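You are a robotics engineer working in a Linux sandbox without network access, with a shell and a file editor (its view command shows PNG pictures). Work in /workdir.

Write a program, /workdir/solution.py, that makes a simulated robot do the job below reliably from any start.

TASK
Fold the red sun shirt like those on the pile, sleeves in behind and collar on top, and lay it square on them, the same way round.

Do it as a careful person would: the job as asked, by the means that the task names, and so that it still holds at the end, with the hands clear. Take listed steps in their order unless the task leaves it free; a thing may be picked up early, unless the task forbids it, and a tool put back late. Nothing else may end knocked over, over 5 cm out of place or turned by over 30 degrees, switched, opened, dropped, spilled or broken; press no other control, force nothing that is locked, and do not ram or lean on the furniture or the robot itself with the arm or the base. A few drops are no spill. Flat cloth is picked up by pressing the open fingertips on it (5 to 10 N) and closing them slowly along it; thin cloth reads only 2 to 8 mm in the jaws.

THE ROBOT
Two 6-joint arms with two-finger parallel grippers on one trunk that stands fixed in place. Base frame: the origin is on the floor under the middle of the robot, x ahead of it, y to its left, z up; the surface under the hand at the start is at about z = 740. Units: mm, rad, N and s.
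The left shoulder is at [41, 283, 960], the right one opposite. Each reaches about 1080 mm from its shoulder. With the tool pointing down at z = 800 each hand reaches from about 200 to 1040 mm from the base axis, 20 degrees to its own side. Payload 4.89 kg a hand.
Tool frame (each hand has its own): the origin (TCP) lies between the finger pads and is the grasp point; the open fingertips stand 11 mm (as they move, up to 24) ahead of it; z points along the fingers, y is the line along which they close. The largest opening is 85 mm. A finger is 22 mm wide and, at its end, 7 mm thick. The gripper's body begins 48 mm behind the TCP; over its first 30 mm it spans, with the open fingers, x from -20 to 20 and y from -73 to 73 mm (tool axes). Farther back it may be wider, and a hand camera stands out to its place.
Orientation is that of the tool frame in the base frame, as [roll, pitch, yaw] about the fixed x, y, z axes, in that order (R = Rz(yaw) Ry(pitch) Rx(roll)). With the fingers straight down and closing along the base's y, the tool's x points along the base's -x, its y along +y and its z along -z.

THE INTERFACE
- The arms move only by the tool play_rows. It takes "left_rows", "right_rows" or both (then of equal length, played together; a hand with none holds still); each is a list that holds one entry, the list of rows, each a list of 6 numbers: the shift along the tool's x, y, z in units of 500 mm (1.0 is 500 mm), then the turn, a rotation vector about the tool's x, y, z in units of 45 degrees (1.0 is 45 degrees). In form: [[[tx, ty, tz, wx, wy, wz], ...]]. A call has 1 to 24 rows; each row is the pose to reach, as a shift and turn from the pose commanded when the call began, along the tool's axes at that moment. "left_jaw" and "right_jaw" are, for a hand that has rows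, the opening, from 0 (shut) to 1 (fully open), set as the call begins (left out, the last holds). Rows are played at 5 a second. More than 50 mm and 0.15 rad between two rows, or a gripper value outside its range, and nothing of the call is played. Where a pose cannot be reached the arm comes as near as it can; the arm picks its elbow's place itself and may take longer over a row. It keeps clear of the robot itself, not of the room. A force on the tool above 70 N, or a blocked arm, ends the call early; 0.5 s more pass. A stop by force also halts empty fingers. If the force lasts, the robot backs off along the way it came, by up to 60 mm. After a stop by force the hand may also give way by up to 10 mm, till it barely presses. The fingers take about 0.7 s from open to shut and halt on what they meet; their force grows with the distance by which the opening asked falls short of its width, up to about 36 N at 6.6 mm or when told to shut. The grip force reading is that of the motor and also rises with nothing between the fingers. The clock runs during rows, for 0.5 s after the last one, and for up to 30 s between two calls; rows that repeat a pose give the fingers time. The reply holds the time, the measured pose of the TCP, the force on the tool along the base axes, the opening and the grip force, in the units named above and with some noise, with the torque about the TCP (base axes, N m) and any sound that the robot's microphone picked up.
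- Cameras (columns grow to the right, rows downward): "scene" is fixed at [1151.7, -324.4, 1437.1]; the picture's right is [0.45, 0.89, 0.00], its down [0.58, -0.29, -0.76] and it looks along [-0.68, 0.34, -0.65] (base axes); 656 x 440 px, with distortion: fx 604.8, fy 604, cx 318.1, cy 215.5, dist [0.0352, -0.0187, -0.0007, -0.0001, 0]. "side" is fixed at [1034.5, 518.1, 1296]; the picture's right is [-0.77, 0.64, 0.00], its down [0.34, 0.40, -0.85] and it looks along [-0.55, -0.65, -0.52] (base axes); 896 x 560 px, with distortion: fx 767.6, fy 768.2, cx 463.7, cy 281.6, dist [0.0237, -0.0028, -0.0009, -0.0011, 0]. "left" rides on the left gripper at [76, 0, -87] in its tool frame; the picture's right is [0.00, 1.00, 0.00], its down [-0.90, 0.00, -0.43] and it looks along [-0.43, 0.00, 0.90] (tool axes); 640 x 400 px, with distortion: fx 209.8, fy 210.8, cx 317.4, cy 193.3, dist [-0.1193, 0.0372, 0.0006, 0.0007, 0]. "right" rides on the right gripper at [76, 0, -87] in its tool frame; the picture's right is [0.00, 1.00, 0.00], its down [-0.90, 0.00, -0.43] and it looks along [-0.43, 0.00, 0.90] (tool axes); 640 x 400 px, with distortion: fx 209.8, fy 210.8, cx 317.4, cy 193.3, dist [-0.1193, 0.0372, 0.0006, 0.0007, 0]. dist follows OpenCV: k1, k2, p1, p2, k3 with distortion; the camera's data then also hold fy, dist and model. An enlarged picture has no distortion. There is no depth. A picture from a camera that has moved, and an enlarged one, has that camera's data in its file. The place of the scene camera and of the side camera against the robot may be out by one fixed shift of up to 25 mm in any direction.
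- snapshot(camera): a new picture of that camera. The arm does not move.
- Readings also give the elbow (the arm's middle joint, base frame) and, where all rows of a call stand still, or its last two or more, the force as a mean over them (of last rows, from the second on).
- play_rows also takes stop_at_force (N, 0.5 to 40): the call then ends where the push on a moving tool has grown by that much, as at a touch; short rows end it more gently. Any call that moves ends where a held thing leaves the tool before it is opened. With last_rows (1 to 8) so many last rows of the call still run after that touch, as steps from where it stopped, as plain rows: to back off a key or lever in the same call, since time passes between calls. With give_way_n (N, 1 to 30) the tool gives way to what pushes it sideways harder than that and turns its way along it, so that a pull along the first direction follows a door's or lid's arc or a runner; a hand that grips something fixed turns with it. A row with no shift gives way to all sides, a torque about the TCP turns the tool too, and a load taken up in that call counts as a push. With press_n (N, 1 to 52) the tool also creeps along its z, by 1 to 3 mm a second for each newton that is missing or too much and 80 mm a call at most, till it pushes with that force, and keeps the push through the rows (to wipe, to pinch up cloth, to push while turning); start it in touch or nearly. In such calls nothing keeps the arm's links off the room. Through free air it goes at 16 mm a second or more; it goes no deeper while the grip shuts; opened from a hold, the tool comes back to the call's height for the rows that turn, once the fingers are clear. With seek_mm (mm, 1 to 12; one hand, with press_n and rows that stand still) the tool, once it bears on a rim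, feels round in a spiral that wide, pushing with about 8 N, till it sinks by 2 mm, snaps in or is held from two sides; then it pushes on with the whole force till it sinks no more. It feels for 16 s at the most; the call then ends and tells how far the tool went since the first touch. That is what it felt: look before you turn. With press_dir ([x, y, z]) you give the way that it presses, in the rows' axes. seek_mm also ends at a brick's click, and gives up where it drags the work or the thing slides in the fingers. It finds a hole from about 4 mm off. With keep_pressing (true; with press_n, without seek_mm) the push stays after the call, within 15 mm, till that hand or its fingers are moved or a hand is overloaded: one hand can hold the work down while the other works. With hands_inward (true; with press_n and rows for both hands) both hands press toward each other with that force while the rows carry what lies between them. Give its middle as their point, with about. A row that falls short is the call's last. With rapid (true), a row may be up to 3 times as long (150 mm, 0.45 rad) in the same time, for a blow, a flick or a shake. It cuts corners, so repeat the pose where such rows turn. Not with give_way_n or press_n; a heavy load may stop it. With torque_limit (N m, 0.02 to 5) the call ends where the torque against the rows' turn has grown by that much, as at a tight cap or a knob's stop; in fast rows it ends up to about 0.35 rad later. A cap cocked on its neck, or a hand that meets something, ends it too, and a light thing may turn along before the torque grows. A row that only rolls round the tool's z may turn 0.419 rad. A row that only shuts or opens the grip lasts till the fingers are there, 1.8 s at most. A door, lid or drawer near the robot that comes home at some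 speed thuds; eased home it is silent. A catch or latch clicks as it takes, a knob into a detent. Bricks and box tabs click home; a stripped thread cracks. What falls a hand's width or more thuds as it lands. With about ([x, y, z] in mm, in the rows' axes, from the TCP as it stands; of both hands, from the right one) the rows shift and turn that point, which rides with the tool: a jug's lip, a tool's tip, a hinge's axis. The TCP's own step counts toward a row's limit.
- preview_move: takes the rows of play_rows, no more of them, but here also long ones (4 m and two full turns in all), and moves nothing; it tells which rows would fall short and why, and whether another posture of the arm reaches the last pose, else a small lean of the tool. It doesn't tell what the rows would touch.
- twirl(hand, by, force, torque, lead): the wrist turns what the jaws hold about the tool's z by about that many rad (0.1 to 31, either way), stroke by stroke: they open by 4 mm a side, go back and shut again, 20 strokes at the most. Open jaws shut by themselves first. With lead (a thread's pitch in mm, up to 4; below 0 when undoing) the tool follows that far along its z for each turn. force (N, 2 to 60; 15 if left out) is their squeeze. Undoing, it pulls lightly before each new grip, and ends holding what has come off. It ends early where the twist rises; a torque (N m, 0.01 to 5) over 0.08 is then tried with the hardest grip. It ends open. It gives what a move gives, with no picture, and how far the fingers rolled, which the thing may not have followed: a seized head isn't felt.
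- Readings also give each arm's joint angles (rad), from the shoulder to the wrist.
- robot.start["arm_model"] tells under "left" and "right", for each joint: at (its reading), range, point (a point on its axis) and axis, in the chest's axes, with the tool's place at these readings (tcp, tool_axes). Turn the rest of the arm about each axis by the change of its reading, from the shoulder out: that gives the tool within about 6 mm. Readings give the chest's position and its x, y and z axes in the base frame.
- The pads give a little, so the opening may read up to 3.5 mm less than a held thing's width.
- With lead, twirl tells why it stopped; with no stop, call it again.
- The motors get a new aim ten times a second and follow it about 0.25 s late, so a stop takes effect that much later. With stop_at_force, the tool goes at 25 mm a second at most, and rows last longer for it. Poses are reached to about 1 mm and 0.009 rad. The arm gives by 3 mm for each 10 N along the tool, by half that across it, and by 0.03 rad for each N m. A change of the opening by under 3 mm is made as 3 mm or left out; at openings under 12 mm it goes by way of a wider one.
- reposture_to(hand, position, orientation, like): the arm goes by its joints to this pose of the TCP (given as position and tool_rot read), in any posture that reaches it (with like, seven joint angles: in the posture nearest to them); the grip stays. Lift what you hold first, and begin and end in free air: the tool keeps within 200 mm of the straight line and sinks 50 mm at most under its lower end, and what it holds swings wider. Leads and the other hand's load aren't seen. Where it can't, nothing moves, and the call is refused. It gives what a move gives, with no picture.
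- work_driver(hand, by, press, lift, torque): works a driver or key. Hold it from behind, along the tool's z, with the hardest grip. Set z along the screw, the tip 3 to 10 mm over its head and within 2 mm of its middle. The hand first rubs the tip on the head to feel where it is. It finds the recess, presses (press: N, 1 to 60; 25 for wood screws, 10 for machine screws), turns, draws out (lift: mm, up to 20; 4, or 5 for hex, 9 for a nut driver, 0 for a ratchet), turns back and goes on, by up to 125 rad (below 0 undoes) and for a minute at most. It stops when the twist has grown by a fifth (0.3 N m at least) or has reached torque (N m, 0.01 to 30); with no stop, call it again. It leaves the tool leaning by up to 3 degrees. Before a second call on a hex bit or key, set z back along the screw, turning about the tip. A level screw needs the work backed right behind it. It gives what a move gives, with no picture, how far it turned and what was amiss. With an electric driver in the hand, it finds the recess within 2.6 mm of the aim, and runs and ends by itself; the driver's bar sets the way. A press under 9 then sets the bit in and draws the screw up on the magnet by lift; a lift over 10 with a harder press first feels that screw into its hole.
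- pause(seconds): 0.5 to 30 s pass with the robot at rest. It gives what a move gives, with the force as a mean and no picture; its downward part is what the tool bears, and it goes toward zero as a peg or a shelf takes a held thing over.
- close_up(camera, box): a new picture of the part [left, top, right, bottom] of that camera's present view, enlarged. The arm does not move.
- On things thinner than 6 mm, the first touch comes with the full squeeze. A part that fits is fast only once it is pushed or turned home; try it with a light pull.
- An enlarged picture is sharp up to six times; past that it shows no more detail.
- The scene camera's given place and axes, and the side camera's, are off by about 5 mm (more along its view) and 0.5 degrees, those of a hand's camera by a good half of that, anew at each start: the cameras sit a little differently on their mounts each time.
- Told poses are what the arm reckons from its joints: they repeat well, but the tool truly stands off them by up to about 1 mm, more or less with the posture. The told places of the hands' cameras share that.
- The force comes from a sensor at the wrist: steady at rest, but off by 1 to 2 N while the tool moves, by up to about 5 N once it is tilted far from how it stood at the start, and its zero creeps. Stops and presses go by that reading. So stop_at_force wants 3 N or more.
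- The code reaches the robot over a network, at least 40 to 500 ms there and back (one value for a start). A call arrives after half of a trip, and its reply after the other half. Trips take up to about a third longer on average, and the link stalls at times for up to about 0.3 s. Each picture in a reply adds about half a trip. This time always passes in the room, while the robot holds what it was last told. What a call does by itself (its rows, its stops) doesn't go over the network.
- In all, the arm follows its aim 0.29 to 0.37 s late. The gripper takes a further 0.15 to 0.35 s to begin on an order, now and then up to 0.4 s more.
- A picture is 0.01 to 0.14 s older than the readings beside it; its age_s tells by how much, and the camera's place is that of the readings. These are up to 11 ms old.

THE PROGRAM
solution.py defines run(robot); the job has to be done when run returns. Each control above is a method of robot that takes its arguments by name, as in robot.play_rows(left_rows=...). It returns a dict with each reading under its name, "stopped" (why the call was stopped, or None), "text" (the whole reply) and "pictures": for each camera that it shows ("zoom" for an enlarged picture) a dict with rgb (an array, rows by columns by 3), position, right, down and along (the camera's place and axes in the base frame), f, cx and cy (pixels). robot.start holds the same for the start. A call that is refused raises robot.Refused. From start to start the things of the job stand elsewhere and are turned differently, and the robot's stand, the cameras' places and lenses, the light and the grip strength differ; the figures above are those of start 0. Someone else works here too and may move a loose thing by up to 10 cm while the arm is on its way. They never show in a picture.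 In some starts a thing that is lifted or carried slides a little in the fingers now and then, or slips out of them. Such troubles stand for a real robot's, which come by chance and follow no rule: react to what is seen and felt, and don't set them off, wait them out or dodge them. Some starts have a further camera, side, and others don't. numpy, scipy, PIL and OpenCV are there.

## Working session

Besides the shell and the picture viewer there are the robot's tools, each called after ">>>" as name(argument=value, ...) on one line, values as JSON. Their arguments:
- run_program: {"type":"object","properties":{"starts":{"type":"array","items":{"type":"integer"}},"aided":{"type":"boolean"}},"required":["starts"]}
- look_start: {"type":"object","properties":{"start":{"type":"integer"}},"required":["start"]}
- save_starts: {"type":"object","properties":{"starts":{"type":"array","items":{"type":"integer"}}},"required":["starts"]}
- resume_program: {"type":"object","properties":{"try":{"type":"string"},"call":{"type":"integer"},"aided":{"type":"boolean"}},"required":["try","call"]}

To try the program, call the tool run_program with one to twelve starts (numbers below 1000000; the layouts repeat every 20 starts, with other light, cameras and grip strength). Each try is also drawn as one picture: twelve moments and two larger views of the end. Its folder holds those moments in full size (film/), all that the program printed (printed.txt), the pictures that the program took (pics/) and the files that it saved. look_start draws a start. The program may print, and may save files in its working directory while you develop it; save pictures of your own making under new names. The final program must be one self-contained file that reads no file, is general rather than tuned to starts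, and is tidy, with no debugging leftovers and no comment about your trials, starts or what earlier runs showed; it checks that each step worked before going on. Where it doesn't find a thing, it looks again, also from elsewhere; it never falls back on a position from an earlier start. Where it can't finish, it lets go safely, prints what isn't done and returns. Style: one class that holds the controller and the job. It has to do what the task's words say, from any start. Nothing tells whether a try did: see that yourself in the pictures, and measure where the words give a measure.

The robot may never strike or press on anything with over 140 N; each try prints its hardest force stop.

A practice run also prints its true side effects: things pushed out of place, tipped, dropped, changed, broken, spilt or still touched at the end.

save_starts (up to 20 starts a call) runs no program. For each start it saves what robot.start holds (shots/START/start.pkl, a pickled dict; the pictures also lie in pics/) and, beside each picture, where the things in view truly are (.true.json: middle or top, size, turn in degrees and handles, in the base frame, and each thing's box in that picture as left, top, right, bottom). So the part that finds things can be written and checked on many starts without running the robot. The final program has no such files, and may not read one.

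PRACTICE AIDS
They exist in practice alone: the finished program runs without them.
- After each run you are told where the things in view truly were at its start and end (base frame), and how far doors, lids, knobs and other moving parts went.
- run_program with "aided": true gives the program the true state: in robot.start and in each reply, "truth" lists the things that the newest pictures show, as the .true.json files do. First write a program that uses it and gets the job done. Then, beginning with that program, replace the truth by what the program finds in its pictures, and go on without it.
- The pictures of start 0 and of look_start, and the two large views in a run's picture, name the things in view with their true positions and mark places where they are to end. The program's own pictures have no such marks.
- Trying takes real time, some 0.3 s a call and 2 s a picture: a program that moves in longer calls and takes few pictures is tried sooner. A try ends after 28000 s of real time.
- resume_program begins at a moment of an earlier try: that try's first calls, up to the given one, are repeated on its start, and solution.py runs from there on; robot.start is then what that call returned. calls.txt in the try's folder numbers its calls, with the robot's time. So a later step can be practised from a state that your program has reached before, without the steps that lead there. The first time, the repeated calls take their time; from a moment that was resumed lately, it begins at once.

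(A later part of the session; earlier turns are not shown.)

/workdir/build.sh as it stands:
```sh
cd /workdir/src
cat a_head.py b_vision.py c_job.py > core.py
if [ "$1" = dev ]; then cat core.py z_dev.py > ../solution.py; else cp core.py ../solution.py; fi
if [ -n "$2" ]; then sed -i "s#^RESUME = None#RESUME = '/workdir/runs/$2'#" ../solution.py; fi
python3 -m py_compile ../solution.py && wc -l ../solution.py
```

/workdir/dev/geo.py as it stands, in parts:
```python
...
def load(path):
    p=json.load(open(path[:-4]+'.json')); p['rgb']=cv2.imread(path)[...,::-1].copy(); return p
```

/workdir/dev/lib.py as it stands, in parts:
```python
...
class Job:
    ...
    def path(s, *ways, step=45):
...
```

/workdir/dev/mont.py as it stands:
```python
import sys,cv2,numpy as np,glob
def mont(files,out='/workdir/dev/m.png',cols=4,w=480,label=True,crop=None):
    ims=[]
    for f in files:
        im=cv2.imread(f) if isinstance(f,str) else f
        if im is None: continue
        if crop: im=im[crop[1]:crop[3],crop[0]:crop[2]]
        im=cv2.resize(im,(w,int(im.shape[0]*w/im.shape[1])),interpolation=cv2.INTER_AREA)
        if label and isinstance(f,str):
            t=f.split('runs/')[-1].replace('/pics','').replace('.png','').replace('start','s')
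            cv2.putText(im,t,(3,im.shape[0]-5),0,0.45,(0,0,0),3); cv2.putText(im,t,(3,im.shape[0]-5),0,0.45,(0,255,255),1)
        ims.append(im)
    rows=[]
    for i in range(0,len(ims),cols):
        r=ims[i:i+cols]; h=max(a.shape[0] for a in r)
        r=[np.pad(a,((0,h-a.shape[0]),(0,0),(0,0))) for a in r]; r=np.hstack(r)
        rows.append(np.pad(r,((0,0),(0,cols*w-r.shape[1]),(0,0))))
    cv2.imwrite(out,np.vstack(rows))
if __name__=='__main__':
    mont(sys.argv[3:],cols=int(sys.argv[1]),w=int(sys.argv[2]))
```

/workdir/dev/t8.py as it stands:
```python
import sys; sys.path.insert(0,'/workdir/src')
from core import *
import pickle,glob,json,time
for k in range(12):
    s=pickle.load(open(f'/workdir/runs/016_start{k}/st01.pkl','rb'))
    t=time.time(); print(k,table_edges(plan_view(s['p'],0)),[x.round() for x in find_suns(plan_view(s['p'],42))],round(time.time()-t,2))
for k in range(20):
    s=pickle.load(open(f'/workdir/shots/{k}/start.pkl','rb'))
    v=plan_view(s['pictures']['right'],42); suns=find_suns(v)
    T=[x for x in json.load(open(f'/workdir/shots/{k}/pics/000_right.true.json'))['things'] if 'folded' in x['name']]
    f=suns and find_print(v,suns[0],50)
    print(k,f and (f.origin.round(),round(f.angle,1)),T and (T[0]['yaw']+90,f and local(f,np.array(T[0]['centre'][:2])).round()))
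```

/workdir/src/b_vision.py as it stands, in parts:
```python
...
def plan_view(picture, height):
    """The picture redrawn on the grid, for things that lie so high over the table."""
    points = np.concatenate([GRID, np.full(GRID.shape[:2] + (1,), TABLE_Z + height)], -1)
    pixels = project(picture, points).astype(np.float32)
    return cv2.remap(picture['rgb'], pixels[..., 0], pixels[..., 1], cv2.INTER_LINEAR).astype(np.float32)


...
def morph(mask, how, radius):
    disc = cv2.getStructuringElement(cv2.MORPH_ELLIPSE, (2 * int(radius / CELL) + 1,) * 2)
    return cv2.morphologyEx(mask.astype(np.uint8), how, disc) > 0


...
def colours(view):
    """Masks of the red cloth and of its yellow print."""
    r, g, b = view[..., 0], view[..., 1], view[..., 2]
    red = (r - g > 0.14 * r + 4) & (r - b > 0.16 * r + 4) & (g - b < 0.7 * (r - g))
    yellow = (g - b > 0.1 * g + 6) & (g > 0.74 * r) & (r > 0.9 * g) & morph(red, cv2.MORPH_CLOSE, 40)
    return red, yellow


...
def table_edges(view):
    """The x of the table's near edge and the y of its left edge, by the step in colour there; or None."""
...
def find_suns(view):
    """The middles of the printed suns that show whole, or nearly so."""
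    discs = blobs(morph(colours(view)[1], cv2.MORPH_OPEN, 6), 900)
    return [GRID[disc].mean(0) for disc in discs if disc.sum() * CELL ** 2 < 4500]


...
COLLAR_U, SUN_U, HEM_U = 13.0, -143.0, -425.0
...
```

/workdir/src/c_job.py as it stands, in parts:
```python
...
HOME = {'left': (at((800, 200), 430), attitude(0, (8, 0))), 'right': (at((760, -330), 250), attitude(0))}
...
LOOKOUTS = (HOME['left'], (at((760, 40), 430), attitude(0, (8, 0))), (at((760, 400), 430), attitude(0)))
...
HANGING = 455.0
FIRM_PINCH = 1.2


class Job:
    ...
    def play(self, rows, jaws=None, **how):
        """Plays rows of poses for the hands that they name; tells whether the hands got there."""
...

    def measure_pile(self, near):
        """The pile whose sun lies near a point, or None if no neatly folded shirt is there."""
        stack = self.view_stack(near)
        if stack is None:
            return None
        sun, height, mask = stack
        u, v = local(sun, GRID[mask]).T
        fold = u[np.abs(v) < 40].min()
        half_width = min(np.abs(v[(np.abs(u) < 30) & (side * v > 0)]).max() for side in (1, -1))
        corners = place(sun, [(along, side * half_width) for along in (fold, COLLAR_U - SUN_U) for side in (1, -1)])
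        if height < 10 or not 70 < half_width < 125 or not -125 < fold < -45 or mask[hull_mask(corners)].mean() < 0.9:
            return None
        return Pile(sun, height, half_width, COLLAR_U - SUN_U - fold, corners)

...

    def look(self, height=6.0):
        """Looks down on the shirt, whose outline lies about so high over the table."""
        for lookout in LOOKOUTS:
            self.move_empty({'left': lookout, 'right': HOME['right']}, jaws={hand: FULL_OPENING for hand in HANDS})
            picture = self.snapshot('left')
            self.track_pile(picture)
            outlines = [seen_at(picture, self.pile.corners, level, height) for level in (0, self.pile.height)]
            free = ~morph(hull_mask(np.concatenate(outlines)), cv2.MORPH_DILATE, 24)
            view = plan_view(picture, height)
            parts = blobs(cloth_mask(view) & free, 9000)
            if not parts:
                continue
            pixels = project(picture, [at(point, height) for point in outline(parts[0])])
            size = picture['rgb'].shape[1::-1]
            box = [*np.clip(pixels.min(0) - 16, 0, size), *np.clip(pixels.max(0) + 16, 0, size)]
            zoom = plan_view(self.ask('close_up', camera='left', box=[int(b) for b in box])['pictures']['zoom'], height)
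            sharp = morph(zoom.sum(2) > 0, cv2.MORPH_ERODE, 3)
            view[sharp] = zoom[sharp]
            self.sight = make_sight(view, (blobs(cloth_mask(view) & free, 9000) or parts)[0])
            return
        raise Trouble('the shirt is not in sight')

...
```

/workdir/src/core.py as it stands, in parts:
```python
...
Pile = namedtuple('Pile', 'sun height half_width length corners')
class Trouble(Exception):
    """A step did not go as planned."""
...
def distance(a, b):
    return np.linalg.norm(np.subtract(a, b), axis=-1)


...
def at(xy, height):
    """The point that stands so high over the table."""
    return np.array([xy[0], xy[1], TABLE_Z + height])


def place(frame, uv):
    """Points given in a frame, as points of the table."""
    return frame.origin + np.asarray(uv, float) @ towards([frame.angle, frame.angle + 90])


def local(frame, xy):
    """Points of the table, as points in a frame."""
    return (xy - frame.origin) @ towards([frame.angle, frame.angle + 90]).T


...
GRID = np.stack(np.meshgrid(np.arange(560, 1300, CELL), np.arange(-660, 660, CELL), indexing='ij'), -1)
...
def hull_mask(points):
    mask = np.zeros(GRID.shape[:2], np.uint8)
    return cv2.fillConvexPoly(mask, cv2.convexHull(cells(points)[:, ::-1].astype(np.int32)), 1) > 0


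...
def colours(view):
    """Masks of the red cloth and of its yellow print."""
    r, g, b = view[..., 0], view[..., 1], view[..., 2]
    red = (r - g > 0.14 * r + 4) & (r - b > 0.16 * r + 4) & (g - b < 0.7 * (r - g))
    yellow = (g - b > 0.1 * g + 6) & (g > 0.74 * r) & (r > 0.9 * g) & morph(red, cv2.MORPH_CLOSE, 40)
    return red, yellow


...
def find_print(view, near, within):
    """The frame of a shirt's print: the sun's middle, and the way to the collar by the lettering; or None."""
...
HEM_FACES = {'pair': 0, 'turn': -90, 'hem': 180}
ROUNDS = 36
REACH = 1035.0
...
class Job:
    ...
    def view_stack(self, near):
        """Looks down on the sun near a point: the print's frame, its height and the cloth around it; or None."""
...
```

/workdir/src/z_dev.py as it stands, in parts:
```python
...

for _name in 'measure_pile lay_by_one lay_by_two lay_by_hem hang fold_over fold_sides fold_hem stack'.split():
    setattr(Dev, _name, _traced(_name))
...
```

>>> run_program(starts=[0,1,2,4,6,8,9,12,13,14,16,19], aided=true)

```text
start 0: the program ran to its end; ended at 36 s after 34 calls; force stops 0; side effects: none; picture: runs/018_start0/film.png
truly, at the start (base frame, mm): red sun shirt middle [822.0, 9.0, 766.0], its own corners (two of the hem, then the upper outer ends) [[840.0, 1.0, 741.0], [806.0, 60.0, 741.0], [784.0, 96.0, 745.0], [888.0, -64.0, 741.0]], the middle of its top edge [822.0, 124.0, 741.0], 24% lying open; folded sun shirt middle [832.0, -353.0, 771.0], turned -72.0 degrees; folded sun shirt middle [845.0, -353.0, 750.0], turned -74.0 degrees
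truly, at the end (base frame, mm): red sun shirt middle [822.0, 9.0, 766.0], its own corners (two of the hem, then the upper outer ends) [[840.0, 1.0, 741.0], [806.0, 60.0, 741.0], [784.0, 96.0, 745.0], [888.0, -64.0, 741.0]], the middle of its top edge [822.0, 124.0, 741.0], 24% lying open; folded sun shirt middle [832.0, -353.0, 771.0], turned -72.0 degrees; folded sun shirt middle [845.0, -353.0, 750.0], turned -74.0 degrees

start 1: the program ran to its end; ended at 37 s after 34 calls; force stops 0; side effects: none; picture: runs/018_start1/film.png
truly, at the start (base frame, mm): red sun shirt middle [822.0, 9.0, 766.0], its own corners (two of the hem, then the upper outer ends) [[840.0, 1.0, 741.0], [806.0, 60.0, 741.0], [784.0, 96.0, 745.0], [888.0, -64.0, 741.0]], the middle of its top edge [822.0, 124.0, 741.0], 24% lying open; folded sun shirt middle [831.0, -305.0, 771.0], turned -92.0 degrees; folded sun shirt middle [842.0, -315.0, 750.0], turned -94.0 degrees
truly, at the end (base frame, mm): red sun shirt middle [822.0, 9.0, 766.0], its own corners (two of the hem, then the upper outer ends) [[840.0, 1.0, 741.0], [806.0, 60.0, 741.0], [784.0, 96.0, 745.0], [888.0, -64.0, 741.0]], the middle of its top edge [822.0, 124.0, 741.0], 24% lying open; folded sun shirt middle [831.0, -305.0, 771.0], turned -92.0 degrees; folded sun shirt middle [842.0, -315.0, 750.0], turned -94.0 degrees

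start 2: the program ran to its end; ended at 41 s after 34 calls; force stops 0; side effects: none; picture: runs/018_start2/film.png
truly, at the start (base frame, mm): red sun shirt middle [822.0, 9.0, 766.0], its own corners (two of the hem, then the upper outer ends) [[840.0, 1.0, 741.0], [806.0, 60.0, 741.0], [784.0, 96.0, 745.0], [888.0, -64.0, 741.0]], the middle of its top edge [822.0, 124.0, 741.0], 24% lying open
truly, at the end (base frame, mm): red sun shirt middle [822.0, 9.0, 766.0], its own corners (two of the hem, then the upper outer ends) [[840.0, 1.0, 741.0], [806.0, 60.0, 741.0], [784.0, 96.0, 745.0], [888.0, -64.0, 741.0]], the middle of its top edge [822.0, 124.0, 741.0], 24% lying open; folded sun shirt middle [881.0, -309.0, 771.0], turned -121.0 degrees; folded sun shirt middle [884.0, -316.0, 750.0], turned -124.0 degrees

start 4: the program ran to its end; ended at 30 s after 34 calls; force stops 0; side effects: none; picture: runs/018_start4/film.png
truly, at the start (base frame, mm): red sun shirt middle [822.0, 9.0, 766.0], its own corners (two of the hem, then the upper outer ends) [[840.0, 1.0, 741.0], [806.0, 60.0, 741.0], [784.0, 96.0, 745.0], [888.0, -64.0, 741.0]], the middle of its top edge [822.0, 124.0, 741.0], 24% lying open; folded sun shirt middle [816.0, -356.0, 771.0], turned -72.0 degrees; folded sun shirt middle [829.0, -356.0, 750.0], turned -74.0 degrees
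truly, at the end (base frame, mm): red sun shirt middle [822.0, 9.0, 766.0], its own corners (two of the hem, then the upper outer ends) [[840.0, 1.0, 741.0], [806.0, 60.0, 741.0], [784.0, 96.0, 745.0], [888.0, -64.0, 741.0]], the middle of its top edge [822.0, 124.0, 741.0], 24% lying open; folded sun shirt middle [816.0, -356.0, 771.0], turned -72.0 degrees; folded sun shirt middle [829.0, -356.0, 750.0], turned -74.0 degrees

start 6: the program ran to its end; ended at 52 s after 34 calls; force stops 0; side effects: none; picture: runs/018_start6/film.png
truly, at the start (base frame, mm): red sun shirt middle [822.0, 9.0, 766.0], its own corners (two of the hem, then the upper outer ends) [[840.0, 1.0, 741.0], [806.0, 60.0, 741.0], [784.0, 96.0, 745.0], [888.0, -64.0, 741.0]], the middle of its top edge [822.0, 124.0, 741.0], 24% lying open; folded sun shirt middle [859.0, -299.0, 771.0], turned -83.0 degrees; folded sun shirt middle [873.0, -301.0, 750.0], turned -86.0 degrees
truly, at the end (base frame, mm): red sun shirt middle [822.0, 9.0, 766.0], its own corners (two of the hem, then the upper outer ends) [[840.0, 1.0, 741.0], [806.0, 60.0, 741.0], [784.0, 96.0, 745.0], [888.0, -64.0, 741.0]], the middle of its top edge [822.0, 124.0, 741.0], 24% lying open; folded sun shirt middle [859.0, -299.0, 771.0], turned -83.0 degrees; folded sun shirt middle [873.0, -301.0, 750.0], turned -86.0 degrees

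start 8: the program ran to its end; ended at 44 s after 34 calls; force stops 0; side effects: none; picture: runs/018_start8/film.png
truly, at the start (base frame, mm): red sun shirt middle [822.0, 9.0, 766.0], its own corners (two of the hem, then the upper outer ends) [[840.0, 1.0, 741.0], [806.0, 60.0, 741.0], [784.0, 96.0, 745.0], [888.0, -64.0, 741.0]], the middle of its top edge [822.0, 124.0, 741.0], 24% lying open; folded sun shirt middle [810.0, -255.0, 771.0], turned -63.0 degrees; folded sun shirt middle [823.0, -261.0, 750.0], turned -65.0 degrees
truly, at the end (base frame, mm): red sun shirt middle [822.0, 9.0, 766.0], its own corners (two of the hem, then the upper outer ends) [[840.0, 1.0, 741.0], [806.0, 60.0, 741.0], [784.0, 96.0, 745.0], [888.0, -64.0, 741.0]], the middle of its top edge [822.0, 124.0, 741.0], 24% lying open; folded sun shirt middle [810.0, -255.0, 771.0], turned -63.0 degrees; folded sun shirt middle [823.0, -261.0, 750.0], turned -65.0 degrees

start 9: the program ran to its end; ended at 30 s after 34 calls; force stops 0; side effects: none; picture: runs/018_start9/film.png
truly, at the start (base frame, mm): red sun shirt middle [822.0, 9.0, 766.0], its own corners (two of the hem, then the upper outer ends) [[840.0, 1.0, 741.0], [806.0, 60.0, 741.0], [784.0, 96.0, 745.0], [888.0, -64.0, 741.0]], the middle of its top edge [822.0, 124.0, 741.0], 24% lying open; folded sun shirt middle [842.0, -252.0, 771.0], turned -75.0 degrees; folded sun shirt middle [855.0, -251.0, 750.0], turned -78.0 degrees
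truly, at the end (base frame, mm): red sun shirt middle [822.0, 9.0, 766.0], its own corners (two of the hem, then the upper outer ends) [[840.0, 1.0, 741.0], [806.0, 60.0, 741.0], [784.0, 96.0, 745.0], [888.0, -64.0, 741.0]], the middle of its top edge [822.0, 124.0, 741.0], 24% lying open; folded sun shirt middle [842.0, -252.0, 771.0], turned -75.0 degrees; folded sun shirt middle [855.0, -251.0, 750.0], turned -78.0 degrees

start 12: the program ran to its end; ended at 43 s after 34 calls; force stops 0; side effects: none; picture: runs/018_start12/film.png
truly, at the start (base frame, mm): red sun shirt middle [822.0, 9.0, 766.0], its own corners (two of the hem, then the upper outer ends) [[840.0, 1.0, 741.0], [806.0, 60.0, 741.0], [784.0, 96.0, 745.0], [888.0, -64.0, 741.0]], the middle of its top edge [822.0, 124.0, 741.0], 24% lying open; folded sun shirt middle [856.0, -261.0, 771.0], turned -115.0 degrees; folded sun shirt middle [860.0, -268.0, 750.0], turned -117.0 degrees
truly, at the end (base frame, mm): red sun shirt middle [822.0, 9.0, 766.0], its own corners (two of the hem, then the upper outer ends) [[840.0, 1.0, 741.0], [806.0, 60.0, 741.0], [784.0, 96.0, 745.0], [888.0, -64.0, 741.0]], the middle of its top edge [822.0, 124.0, 741.0], 24% lying open; folded sun shirt middle [856.0, -261.0, 771.0], turned -115.0 degrees; folded sun shirt middle [860.0, -268.0, 750.0], turned -117.0 degrees

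start 13: the program ran to its end; ended at 44 s after 34 calls; force stops 0; side effects: none; picture: runs/018_start13/film.png
truly, at the start (base frame, mm): red sun shirt middle [822.0, 9.0, 766.0], its own corners (two of the hem, then the upper outer ends) [[840.0, 1.0, 741.0], [806.0, 60.0, 741.0], [784.0, 96.0, 745.0], [888.0, -64.0, 741.0]], the middle of its top edge [822.0, 124.0, 741.0], 24% lying open
truly, at the end (base frame, mm): red sun shirt middle [822.0, 9.0, 766.0], its own corners (two of the hem, then the upper outer ends) [[840.0, 1.0, 741.0], [806.0, 60.0, 741.0], [784.0, 96.0, 745.0], [888.0, -64.0, 741.0]], the middle of its top edge [822.0, 124.0, 741.0], 24% lying open; folded sun shirt middle [908.0, -233.0, 771.0], turned -74.0 degrees; folded sun shirt middle [921.0, -232.0, 750.0], turned -76.0 degrees

start 14: the program ran to its end; ended at 39 s after 34 calls; force stops 0; side effects: none; picture: runs/018_start14/film.png
truly, at the start (base frame, mm): red sun shirt middle [822.0, 9.0, 766.0], its own corners (two of the hem, then the upper outer ends) [[840.0, 1.0, 741.0], [806.0, 60.0, 741.0], [784.0, 96.0, 745.0], [888.0, -64.0, 741.0]], the middle of its top edge [822.0, 124.0, 741.0], 24% lying open; folded sun shirt middle [804.0, -246.0, 771.0], turned -78.0 degrees; folded sun shirt middle [818.0, -245.0, 750.0], turned -80.0 degrees
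truly, at the end (base frame, mm): red sun shirt middle [822.0, 9.0, 766.0], its own corners (two of the hem, then the upper outer ends) [[840.0, 1.0, 741.0], [806.0, 60.0, 741.0], [784.0, 96.0, 745.0], [888.0, -64.0, 741.0]], the middle of its top edge [822.0, 124.0, 741.0], 24% lying open; folded sun shirt middle [804.0, -246.0, 771.0], turned -78.0 degrees; folded sun shirt middle [818.0, -245.0, 750.0], turned -80.0 degrees

start 16: the program ran to its end; ended at 36 s after 34 calls; force stops 0; side effects: none; picture: runs/018_start16/film.png
truly, at the start (base frame, mm): red sun shirt middle [822.0, 9.0, 766.0], its own corners (two of the hem, then the upper outer ends) [[840.0, 1.0, 741.0], [806.0, 60.0, 741.0], [784.0, 96.0, 745.0], [888.0, -64.0, 741.0]], the middle of its top edge [822.0, 124.0, 741.0], 24% lying open; folded sun shirt middle [926.0, -302.0, 771.0], turned -107.0 degrees
truly, at the end (base frame, mm): red sun shirt middle [822.0, 9.0, 766.0], its own corners (two of the hem, then the upper outer ends) [[840.0, 1.0, 741.0], [806.0, 60.0, 741.0], [784.0, 96.0, 745.0], [888.0, -64.0, 741.0]], the middle of its top edge [822.0, 124.0, 741.0], 24% lying open; folded sun shirt middle [926.0, -302.0, 771.0], turned -107.0 degrees; folded sun shirt middle [933.0, -312.0, 750.0], turned -110.0 degrees

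start 19: the program ran to its end; ended at 23 s after 22 calls; force stops 0; side effects: none; picture: runs/018_start19/film.png
truly, at the start (base frame, mm): red sun shirt middle [822.0, 9.0, 766.0], its own corners (two of the hem, then the upper outer ends) [[840.0, 1.0, 741.0], [806.0, 60.0, 741.0], [784.0, 96.0, 745.0], [888.0, -64.0, 741.0]], the middle of its top edge [822.0, 124.0, 741.0], 24% lying open; folded sun shirt middle [893.0, -248.0, 771.0], turned -122.0 degrees; folded sun shirt middle [896.0, -256.0, 750.0], turned -124.0 degrees
truly, at the end (base frame, mm): red sun shirt middle [822.0, 9.0, 766.0], its own corners (two of the hem, then the upper outer ends) [[840.0, 1.0, 741.0], [806.0, 60.0, 741.0], [784.0, 96.0, 745.0], [888.0, -64.0, 741.0]], the middle of its top edge [822.0, 124.0, 741.0], 24% lying open; folded sun shirt middle [893.0, -248.0, 771.0], turned -122.0 degrees; folded sun shirt middle [896.0, -256.0, 750.0], turned -124.0 degrees
```

```bash
cd /workdir; head -20 runs/018_start0/log.txt | cut -c1-160; tail -3 runs/018_start0/log.txt; grep -h STACK runs/018_start*/log.txt | uniq | head -30; python3 dev/mont.py 2 700 runs/018_start0/01_stack.png runs/018_start19/01_stack.png $(ls runs/018_start0/pics/*right.png | sed -n 3,4p)
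```

```text
    play 1 6  t 2.0 L [800, 200, 430] yaw-0 lean8 e1 w85.0 R [760, -330, 251] yaw-0 lean0 e1 w85.0  real 1
  > measure_pile [[792, -363]]
    play 4 4  t 4.4 R [836, -418, 270] yaw-0 lean0 e1 w85.0  real 1
    play 6 4  t 6.4 R [837, -308, 271] yaw-0 lean0 e1 w85.0  real 1
STACK ([794, -364], 19.3, np.float64(33.0))
  > measure_pile [[793, -356]]
    play 8 4  t 8.6 R [838, -411, 270] yaw-0 lean0 e0 w85.0  real 1
    play 10 4  t 10.6 R [838, -301, 270] yaw-0 lean0 e0 w85.0  real 1
STACK ([794, -364], 19.2, np.float64(33.5))
    play 12 4  t 12.9 L [760, 40, 430] yaw0 lean8 e0 w85.0 R [760, -330, 250] yaw-0 lean0 e0 w85.0  real 1
  > measure_pile [[792, -363]]
    play 15 4  t 15.3 R [836, -418, 270] yaw-0 lean0 e1 w85.0  real 1
    play 17 4  t 17.3 R [837, -308, 271] yaw-0 lean0 e1 w85.0  real 1
STACK ([794, -364], 19.2, np.float64(34.0))
  > measure_pile [[790, -359]]
    play 19 4  t 19.5 R [835, -414, 270] yaw-0 lean0 e0 w85.0  real 1
    play 21 4  t 21.5 R [835, -304, 270] yaw-0 lean0 e0 w85.0  real 1
STACK ([794, -363], 19.4, np.float64(34.0))
    play 23 8  t 24.5 L [760, 400, 430] yaw-0 lean0 e0 w85.0 R [760, -330, 250] yaw-0 lean0 e0 w85.0  real 2
  > measure_pile [[792, -363]]
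Not done: the shirt does not lie folded on the pile, because the pile or the table was not found.
    play 34 4  t 35.5 L [700, 420, 360] yaw-0 lean0 e0 w85.0 R [760, -330, 250] yaw-0 lean0 e0 w85.0  real 1
END t 35.5 size None edges 626.75 572.25
STACK ([794, -364], 19.3, np.float64(33.0))
STACK ([794, -364], 19.2, np.float64(33.5))
STACK ([794, -364], 19.2, np.float64(34.0))
STACK ([794, -363], 19.4, np.float64(34.0))
STACK ([794, -364], 19.2, np.float64(33.0))
STACK ([794, -364], 19.4, np.float64(33.0))
STACK ([789, -305], -0.5, np.float64(43.0))
STACK ([790, -305], -0.8, np.float64(43.0))
STACK ([789, -304], -0.6, np.float64(43.5))
STACK ([789, -304], -0.7, np.float64(43.0))
STACK ([789, -304], -0.5, np.float64(43.5))
STACK ([790, -305], -0.6, np.float64(43.5))
STACK ([825, -242], -23.8, np.float64(29.0))
STACK ([825, -242], -23.6, np.float64(28.5))
STACK ([825, -242], -23.7, np.float64(28.0))
STACK ([825, -242], -23.7, np.float64(29.0))
STACK ([825, -242], -23.9, np.float64(28.0))
STACK ([825, -242], -23.9, np.float64(28.5))
STACK ([873, -244], 17.3, np.float64(35.0))
STACK ([873, -244], 17.5, np.float64(34.0))
STACK ([873, -244], 17.3, np.float64(34.5))
STACK ([873, -244], 17.4, np.float64(34.5))
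STACK ([874, -244], 17.4, np.float64(34.0))
STACK ([874, -244], 17.4, np.float64(33.5))
STACK ([763, -251], 13.4, np.float64(34.0))
STACK ([763, -251], 13.2, np.float64(34.5))
STACK ([763, -251], 13.3, np.float64(34.5))
STACK ([763, -251], 13.2, np.float64(34.5))
STACK ([763, -251], 13.3, np.float64(34.5))
STACK ([763, -251], 13.3, np.float64(32.5))
```

View /workdir/dev/m.png

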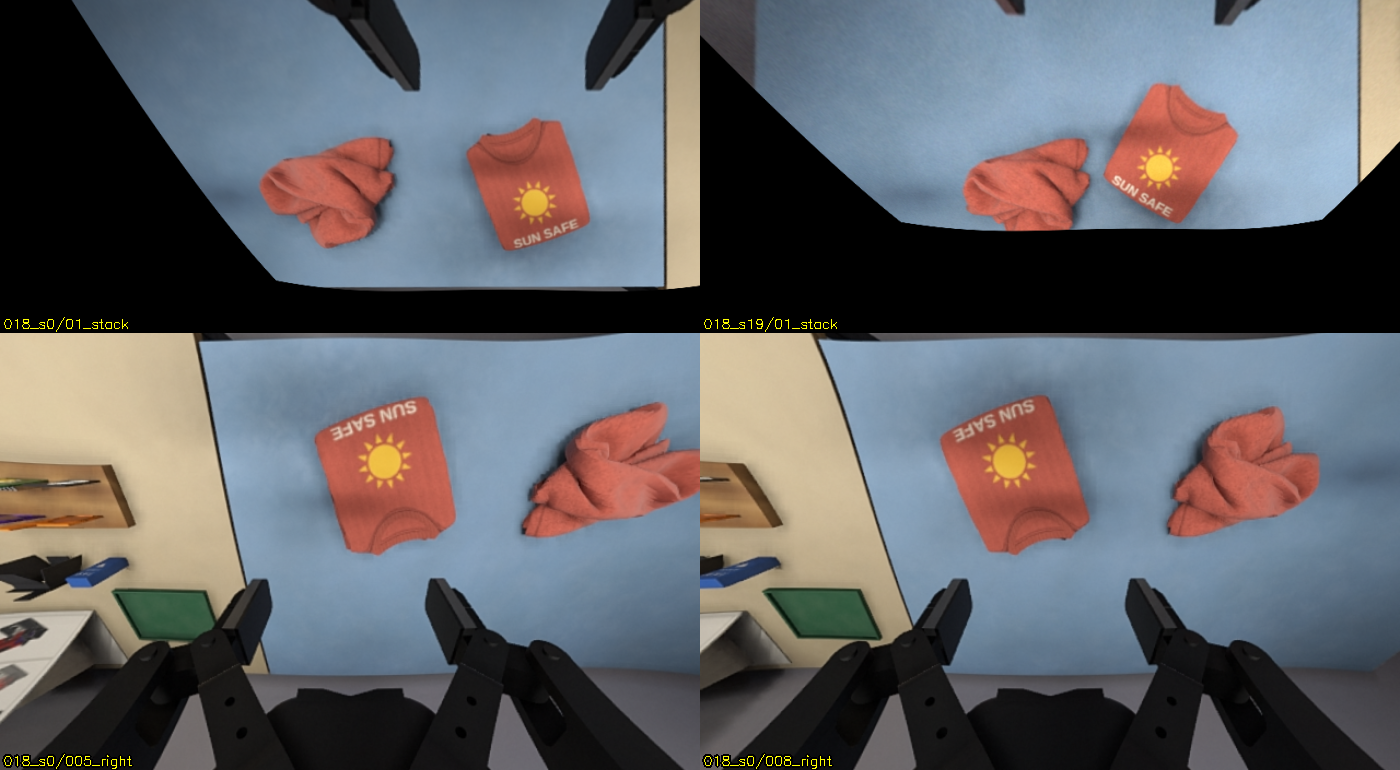

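```bash
cd /workdir/dev; cat > t12.py <<'EOF'
import sys; sys.path.insert(0,'/workdir/src')
from core import *
import glob,json,re
from geo import load
for k in (0,1,2,4,6,8,9,12,13,14,16,19):
    fs=sorted(glob.glob(f'/workdir/runs/018_start{k}/pics/*right.png'))[2:4]
    class J(Job):
        def __init__(s): s.ps=[load(f) for f in fs]
        def move_empty(s,*a,**k): pass
        def snapshot(s,c):
            p=s.ps.pop(0)
            return {k:(np.array(v) if isinstance(v,list) else v) for k,v in p.items()}
    near=np.array(json.loads(re.search(r'measure_pile \[(.*)\]',open(f'/workdir/runs/018_start{k}/log.txt').read())[1]),float)
    sun,h,mask=J().view_stack(near)
    u,v=local(sun,GRID[mask]).T
    fold=u[np.abs(v)<40].min(); hw=[np.abs(v[(np.abs(u)<30)&(s*v>0)]).max() for s in (1,-1)]
    corners=place(sun,[(a,s*min(hw)) for a in (fold,156) for s in (1,-1)])
    T=[x for x in json.load(open(fs[0][:-4]+'.true.json'))['things'] if 'folded' in x['name']][0] if glob.glob(fs[0][:-4]+'.true.json') else None
    T=T or {0:(832,-353),1:(831,-305),2:(881,-309),4:(816,-356),6:(859,-299),8:(810,-255),9:(842,-252),12:(856,-261),13:(908,-233),14:(804,-246),16:(926,-302),19:(893,-248)}[k]
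    print(k,h,round(fold),round(u.max()),np.round(hw),round(mask[hull_mask(corners)].mean(),2),local(sun,np.array(T['centre'][:2] if isinstance(T,dict) else T)).round(),round(sun.angle,1))
EOF
python3 t12.py
```

```text
0 33.0 -72 144 [86. 91.] 0.88 [39. -3.] 19.3
1 43.0 -72 145 [86. 91.] 0.89 [42.  0.] -0.5
2 30.5 -74 144 [87. 91.] 0.89 [41. -1.] -29.9
4 35.0 -72 144 [86. 91.] 0.88 [42. -2.] 19.4
6 37.0 -73 144 [86. 91.] 0.88 [42. -1.] 7.9
8 31.5 -72 143 [86. 90.] 0.88 [36.  2.] 28.2Traceback (most recent call last):
  File "/workdir/dev/t12.py", line 14, in <module>
    sun,h,mask=J().view_stack(near)
    ^^^^^^^^^^
TypeError: cannot unpack non-iterable NoneType object
```

```bash
cd /workdir; grep -h "STACK\|measure" runs/018_start9/log.txt runs/018_start19/log.txt runs/018_start16/log.txt| head -24 | tr '\n' ' '; ls runs/018_start9/pics | head -20 | tr '\n' ' '; python3 dev/mont.py 2 700 $(ls runs/018_start9/pics/*right.png | sed -n 3,4p) runs/018_start9/01_stack.png
```

```text
  > measure_pile [[798, -263]] STACK None   > measure_pile [[805, -248]] STACK None   > measure_pile [[798, -262]] STACK None   > measure_pile [[803, -253]] STACK None   > measure_pile [[798, -262]] STACK None   > measure_pile [[802, -244]] STACK None   > measure_pile [[855, -230]] STACK ([857, -227], -31.3, np.float64(33.5))   > measure_pile [[855, -230]] STACK ([858, -228], -31.3, np.float64(33.0))   > measure_pile [[855, -230]] STACK ([857, -228], -31.4, np.float64(35.0))   > measure_pile [[885, -292]] STACK ([889, -291], -16.1, np.float64(36.0))   > measure_pile [[885, -287]] STACK ([889, -291], -16.0, np.float64(35.0))   > measure_pile [[885, -292]] STACK ([889, -291], -16.1, np.float64(35.5)) 000_left.json 000_left.png 000_right.json 000_right.png 000_scene.json 000_scene.png 000_side.json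 000_side.png 002_left.json 002_left.png 003_right.json 003_right.png 005_right.json 005_right.png 008_right.json 008_right.png 010_right.json 010_right.png 012_right.json 012_right.png 
```

View /workdir/dev/m.png

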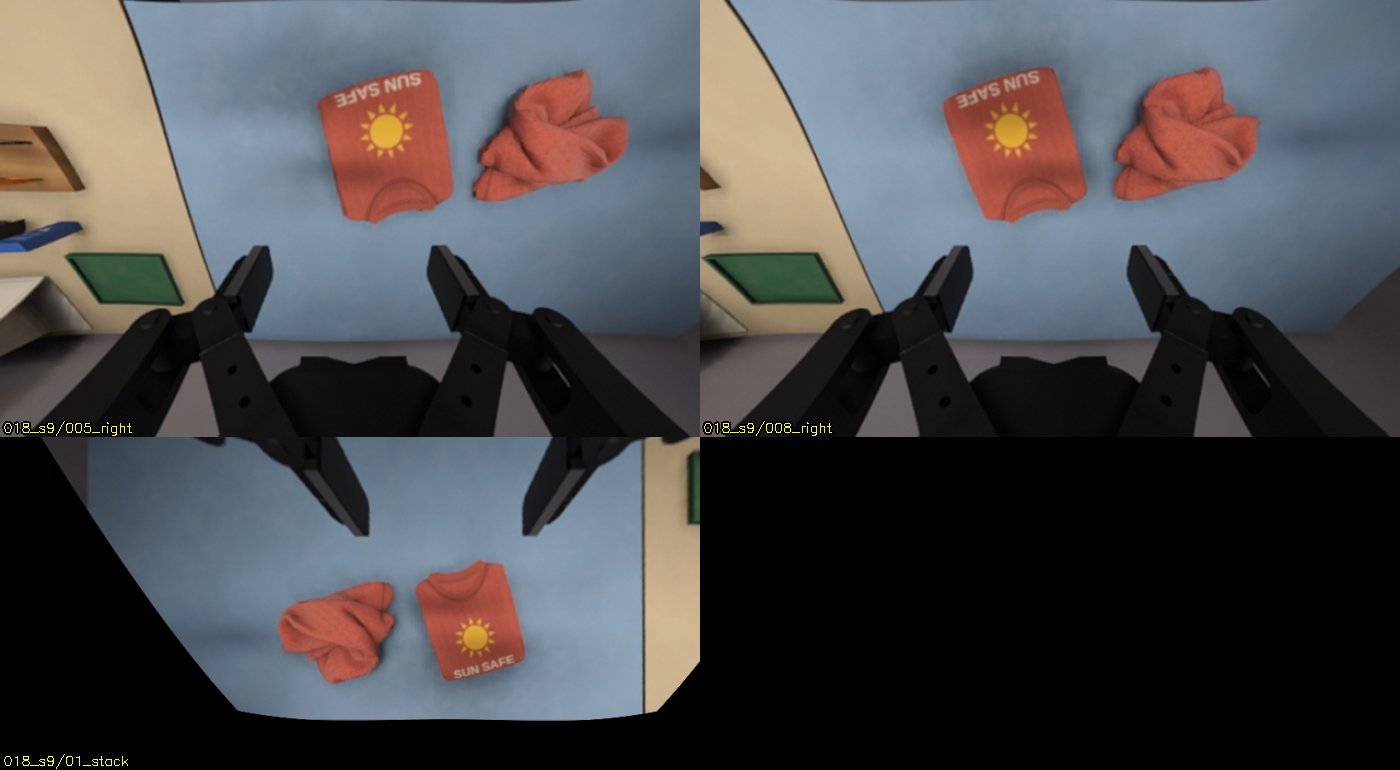

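```bash
cd /workdir/src; python3 - <<'EOF'
s=open('b_vision.py').read()
s=s.replace("yellow = (g - b > 0.1 * g + 6) & (g > 0.74 * r) & (r > 0.9 * g) & morph(red, cv2.MORPH_CLOSE, 40)","yellow = (g - b > 0.1 * g + 6) & (g - b >= 0.7 * (r - g)) & (r > 0.9 * g) & morph(red, cv2.MORPH_CLOSE, 40)")
open('b_vision.py','w').write(s)
s=open('c_job.py').read()
a=s.index('    def measure_pile('); b=s.index('    def look(')
s=s[:a]+'''    def feel_height(self, spot, guess):
        """The height of the cloth at a spot, by a light touch of the shut right hand."""
        self.move_empty({'right': (at(spot, guess + 32), 0)}, jaws={'right': 12})
        axes = self.pose['right'][1]
        self.play([{'right': (at(spot, height), axes)} for height in np.linspace(guess + 32, 0, 9)[1:]], stop_at_force=3)
        height = self.height('right')
        self.move_empty({'right': (at(spot, height + 60), 0)})
        return height

    def measure_pile(self, near):
        """The pile whose sun lies near a point, or None if no neatly folded shirt is there."""
        stack = self.view_stack(near)
        if stack is None:
            return None
        sun, height, mask = stack
        u, v = local(sun, GRID[mask]).T
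        fold = u[np.abs(v) < 40].min()
        half_width = np.ptp(v[(np.abs(u) < 30) & (np.abs(v) < 125)]) / 2 + ROUNDED_EDGE
        corners = place(sun, [(along, side * half_width) for along in (fold, COLLAR_U - SUN_U) for side in (1, -1)])
        if height < 5 or not 70 < half_width < 120 or not -125 < fold < -45 or mask[hull_mask(corners)].mean() < 0.7:
            return None
        return Pile(sun, self.feel_height(sun.origin, height), half_width, COLLAR_U - SUN_U - fold, corners)

    def pile_sun(self, picture):
        """Where a picture shows the sun that is nearest to the pile's, or None."""
        suns = [sun for sun in find_suns(plan_view(picture, self.pile.height)) if distance(sun, self.pile.sun.origin) < 140]
        return min(suns, key=lambda sun: distance(sun, self.pile.sun.origin), default=None)

    def survey(self):
        """Finds the table's edges and the pile."""
        for lookout in LOOKOUTS:
            self.move_empty({'left': lookout, 'right': HOME['right']})
            picture = self.snapshot('left')
            self.near_edge, self.left_edge = table_edges(plan_view(picture, 0)) or (self.near_edge, self.left_edge)
            if self.pile is None:
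                for sun in find_suns(plan_view(self.snapshot('right'), 40)) + find_suns(plan_view(picture, 40)):
                    if distance(sun, self.arms['right']['base'][:2]) < 950:
                        self.pile = self.pile or self.measure_pile(sun)
            if self.pile and self.near_edge:
                return
        raise Trouble('the pile or the table was not found')

    def track_pile(self, picture):
        """Measures the pile again if the picture shows that it was moved."""
        sun = self.pile_sun(picture)
        if sun is not None and distance(sun, self.pile.sun.origin) > 30:
            moved = self.measure_pile(sun)
            if moved and abs(moved.height - self.pile.height) < 6:
                self.pile = moved
            self.move_empty({'right': HOME['right']})

'''+s[b:]
s=s.replace("FIRM_PINCH = 1.2\n","FIRM_PINCH = 1.2\nROUNDED_EDGE = 5.0\n")
open('c_job.py','w').write(s)
s=open('z_dev.py').read()
s=s.replace("'measure_pile lay_by_one","'measure_pile feel_height lay_by_one")
open('z_dev.py','w').write(s)
EOF
bash ../build.sh dev; cd ../dev; python3 t12.py | tail -6; python3 t8.py | head -12 | cut -c40-
```

```text
1122 ../solution.py
9 32.5 -73 144 [87. 91.] 0.89 [42. -3.] 16.0
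12 29.0 -73 144 [87. 90.] 0.88 [36. -5.] -23.8
13 35.5 -73 144 [87. 91.] 0.88 [36. -0.] 17.2
14 34.5 -73 144 [87. 91.] 0.88 [41. -4.] 13.3
16 36.5 -73 144 [86. 90.] 0.88 [39. -0.] -16.1
19 34.0 -72 144 [87. 91.] 0.88 [42.  1.] -31.2
] [array([ 791., -354.])] 0.15
)] [array([ 791., -294.])] 0.13
)] [array([ 849., -282.])] 0.13
)] [array([ 825., -261.])] 0.13
5)] [array([ 787., -355.])] 0.13
)] [array([ 822., -268.])] 0.13
5)] [array([ 823., -296.])] 0.13
)] [array([ 788., -321.])] 0.13
)] [array([ 776., -266.])] 0.13
)] [array([ 802., -247.])] 0.13
5)] [array([ 866., -263.])] 0.13
5)] [array([ 808., -318.])] 0.13
```

>>> save_starts(starts=[100,101,102,103,104,105,106,107,108,109,110,111,112,113,114,115,116,117,118,119])

```text
shots/100: start.pkl, pics/000_scene.true.json, pics/000_right.true.json, pics/000_left.true.json, pics/000_side.true.json
shots/101: start.pkl, pics/000_scene.true.json, pics/000_right.true.json, pics/000_left.true.json, pics/000_side.true.json
shots/102: start.pkl, pics/000_scene.true.json, pics/000_right.true.json, pics/000_left.true.json, pics/000_side.true.json
shots/103: start.pkl, pics/000_scene.true.json, pics/000_right.true.json, pics/000_left.true.json, pics/000_side.true.json
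shots/104: start.pkl, pics/000_scene.true.json, pics/000_right.true.json, pics/000_left.true.json, pics/000_side.true.json
shots/105: start.pkl, pics/000_scene.true.json, pics/000_right.true.json, pics/000_left.true.json, pics/000_side.true.json
shots/106: start.pkl, pics/000_scene.true.json, pics/000_right.true.json, pics/000_left.true.json, pics/000_side.true.json
shots/107: start.pkl, pics/000_scene.true.json, pics/000_right.true.json, pics/000_left.true.json, pics/000_side.true.json
shots/108: start.pkl, pics/000_scene.true.json, pics/000_right.true.json, pics/000_left.true.json, pics/000_side.true.json
shots/109: start.pkl, pics/000_scene.true.json, pics/000_right.true.json, pics/000_left.true.json, pics/000_side.true.json
shots/110: start.pkl, pics/000_scene.true.json, pics/000_right.true.json, pics/000_left.true.json, pics/000_side.true.json
shots/111: start.pkl, pics/000_scene.true.json, pics/000_right.true.json, pics/000_left.true.json, pics/000_side.true.json
shots/112: start.pkl, pics/000_scene.true.json, pics/000_right.true.json, pics/000_left.true.json, pics/000_side.true.json
shots/113: start.pkl, pics/000_scene.true.json, pics/000_right.true.json, pics/000_left.true.json, pics/000_side.true.json
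shots/114: start.pkl, pics/000_scene.true.json, pics/000_right.true.json, pics/000_left.true.json, pics/000_side.true.json
shots/115: start.pkl, pics/000_scene.true.json, pics/000_right.true.json, pics/000_left.true.json, pics/000_side.true.json
shots/116: start.pkl, pics/000_scene.true.json, pics/000_right.true.json, pics/000_left.true.json, pics/000_side.true.json
shots/117: start.pkl, pics/000_scene.true.json, pics/000_right.true.json, pics/000_left.true.json, pics/000_side.true.json
shots/118: start.pkl, pics/000_scene.true.json, pics/000_right.true.json, pics/000_left.true.json, pics/000_side.true.json
shots/119: start.pkl, pics/000_scene.true.json, pics/000_right.true.json, pics/000_left.true.json, pics/000_side.true.json
```

```bash
cd /workdir/dev; cat > t13.py <<'EOF'
import sys; sys.path.insert(0,'/workdir/src')
from core import *
import pickle,json
for k in [*range(20),*range(100,120)]:
    s=pickle.load(open(f'/workdir/shots/{k}/start.pkl','rb'))
    v=plan_view(s['pictures']['right'],42); suns=find_suns(v)
    T=[x for x in json.load(open(f'/workdir/shots/{k}/pics/000_right.true.json'))['things'] if 'folded' in x['name']]
    f=suns and find_print(v,suns[0],50)
    red,y=colours(v)
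    print(k,len(suns),f and T and (round(f.angle-T[0]['yaw']-90),local(f,np.array(T[0]['centre'][:2])).round().tolist()),np.median(v[red],0).astype(int).tolist(),np.median(v[y],0).astype(int).tolist(),end=' | ' if k%2==0 else '\n')
EOF
python3 t13.py; cd /workdir; sed -i 's/^ROUNDS = 36/ROUNDS = 10/' solution.py
```

```text
0 1 (1, [43.0, -7.0]) [204, 109, 92] [248, 209, 105] | 1 1 (1, [41.0, 0.0]) [208, 118, 99] [239, 207, 120]
2 1 [] [231, 131, 107] [255, 208, 132] | 3 1 (-1, [41.0, 1.0]) [219, 120, 99] [255, 209, 108]
4 1 (1, [45.0, -8.0]) [206, 114, 97] [247, 206, 116] | 5 1 (0, [48.0, 4.0]) [225, 118, 99] [254, 192, 108]
6 1 (1, [45.0, -3.0]) [214, 118, 100] [236, 209, 126] | 7 1 (0, [39.0, -3.0]) [241, 130, 106] [254, 210, 121]
8 1 (1, [42.0, -2.0]) [198, 114, 99] [243, 198, 110] | 9 1 (1, [50.0, -4.0]) [189, 100, 82] [230, 180, 93]
10 1 (0, [42.0, 0.0]) [210, 117, 98] [245, 197, 111] | 11 1 (1, [44.0, -6.0]) [188, 101, 82] [220, 183, 101]
12 1 (1, [46.0, -3.0]) [208, 119, 102] [246, 204, 122] | 13 1 [] [220, 124, 106] [255, 207, 123]
14 1 (1, [45.0, -4.0]) [210, 112, 95] [253, 204, 104] | 15 1 (0, [48.0, -1.0]) [208, 116, 99] [250, 208, 104]
16 1 (0, [47.0, 3.0]) [227, 135, 118] [255, 218, 135] | 17 1 [] [225, 128, 109] [252, 185, 118]
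18 1 (0, [47.0, 3.0]) [203, 109, 91] [242, 198, 102] | 19 1 (0, [47.0, 6.0]) [213, 116, 98] [254, 206, 110]
100 1 None [230, 134, 114] [254, 213, 145] | 101 1 (0, [51.0, -1.0]) [235, 135, 116] [255, 228, 144]
102 1 (0, [43.0, 1.0]) [232, 123, 98] [254, 209, 125] | 103 1 (0, [49.0, -1.0]) [242, 134, 110] [255, 214, 128]
104 1 (1, [45.0, -2.0]) [219, 121, 100] [249, 213, 128] | 105 1 (0, [38.0, -1.0]) [228, 128, 112] [254, 221, 126]
106 1 (1, [45.0, -1.0]) [236, 131, 109] [255, 214, 129] | 107 1 [] [232, 133, 113] [250, 203, 143]
108 1 (1, [48.0, -5.0]) [252, 150, 127] [255, 238, 161] | 109 1 (0, [47.0, 2.0]) [205, 113, 94] [241, 195, 111]
110 1 (0, [41.0, -0.0]) [203, 107, 89] [243, 198, 97] | 111 1 (0, [45.0, -6.0]) [200, 109, 95] [243, 210, 119]
112 1 (1, [44.0, 4.0]) [226, 126, 102] [246, 202, 132] | 113 1 (1, [48.0, -4.0]) [183, 101, 85] [224, 174, 89]
114 1 (1, [44.0, 0.0]) [220, 121, 103] [254, 221, 116] | 115 1 (0, [45.0, 3.0]) [237, 129, 110] [255, 214, 123]
116 1 [] [242, 141, 122] [255, 224, 143] | 117 1 [] [226, 130, 117] [255, 215, 125]
118 1 (0, [44.0, -1.0]) [202, 111, 93] [249, 206, 115] | 119 1 (0, [48.0, 3.0]) [231, 123, 103] [255, 218, 114]
```

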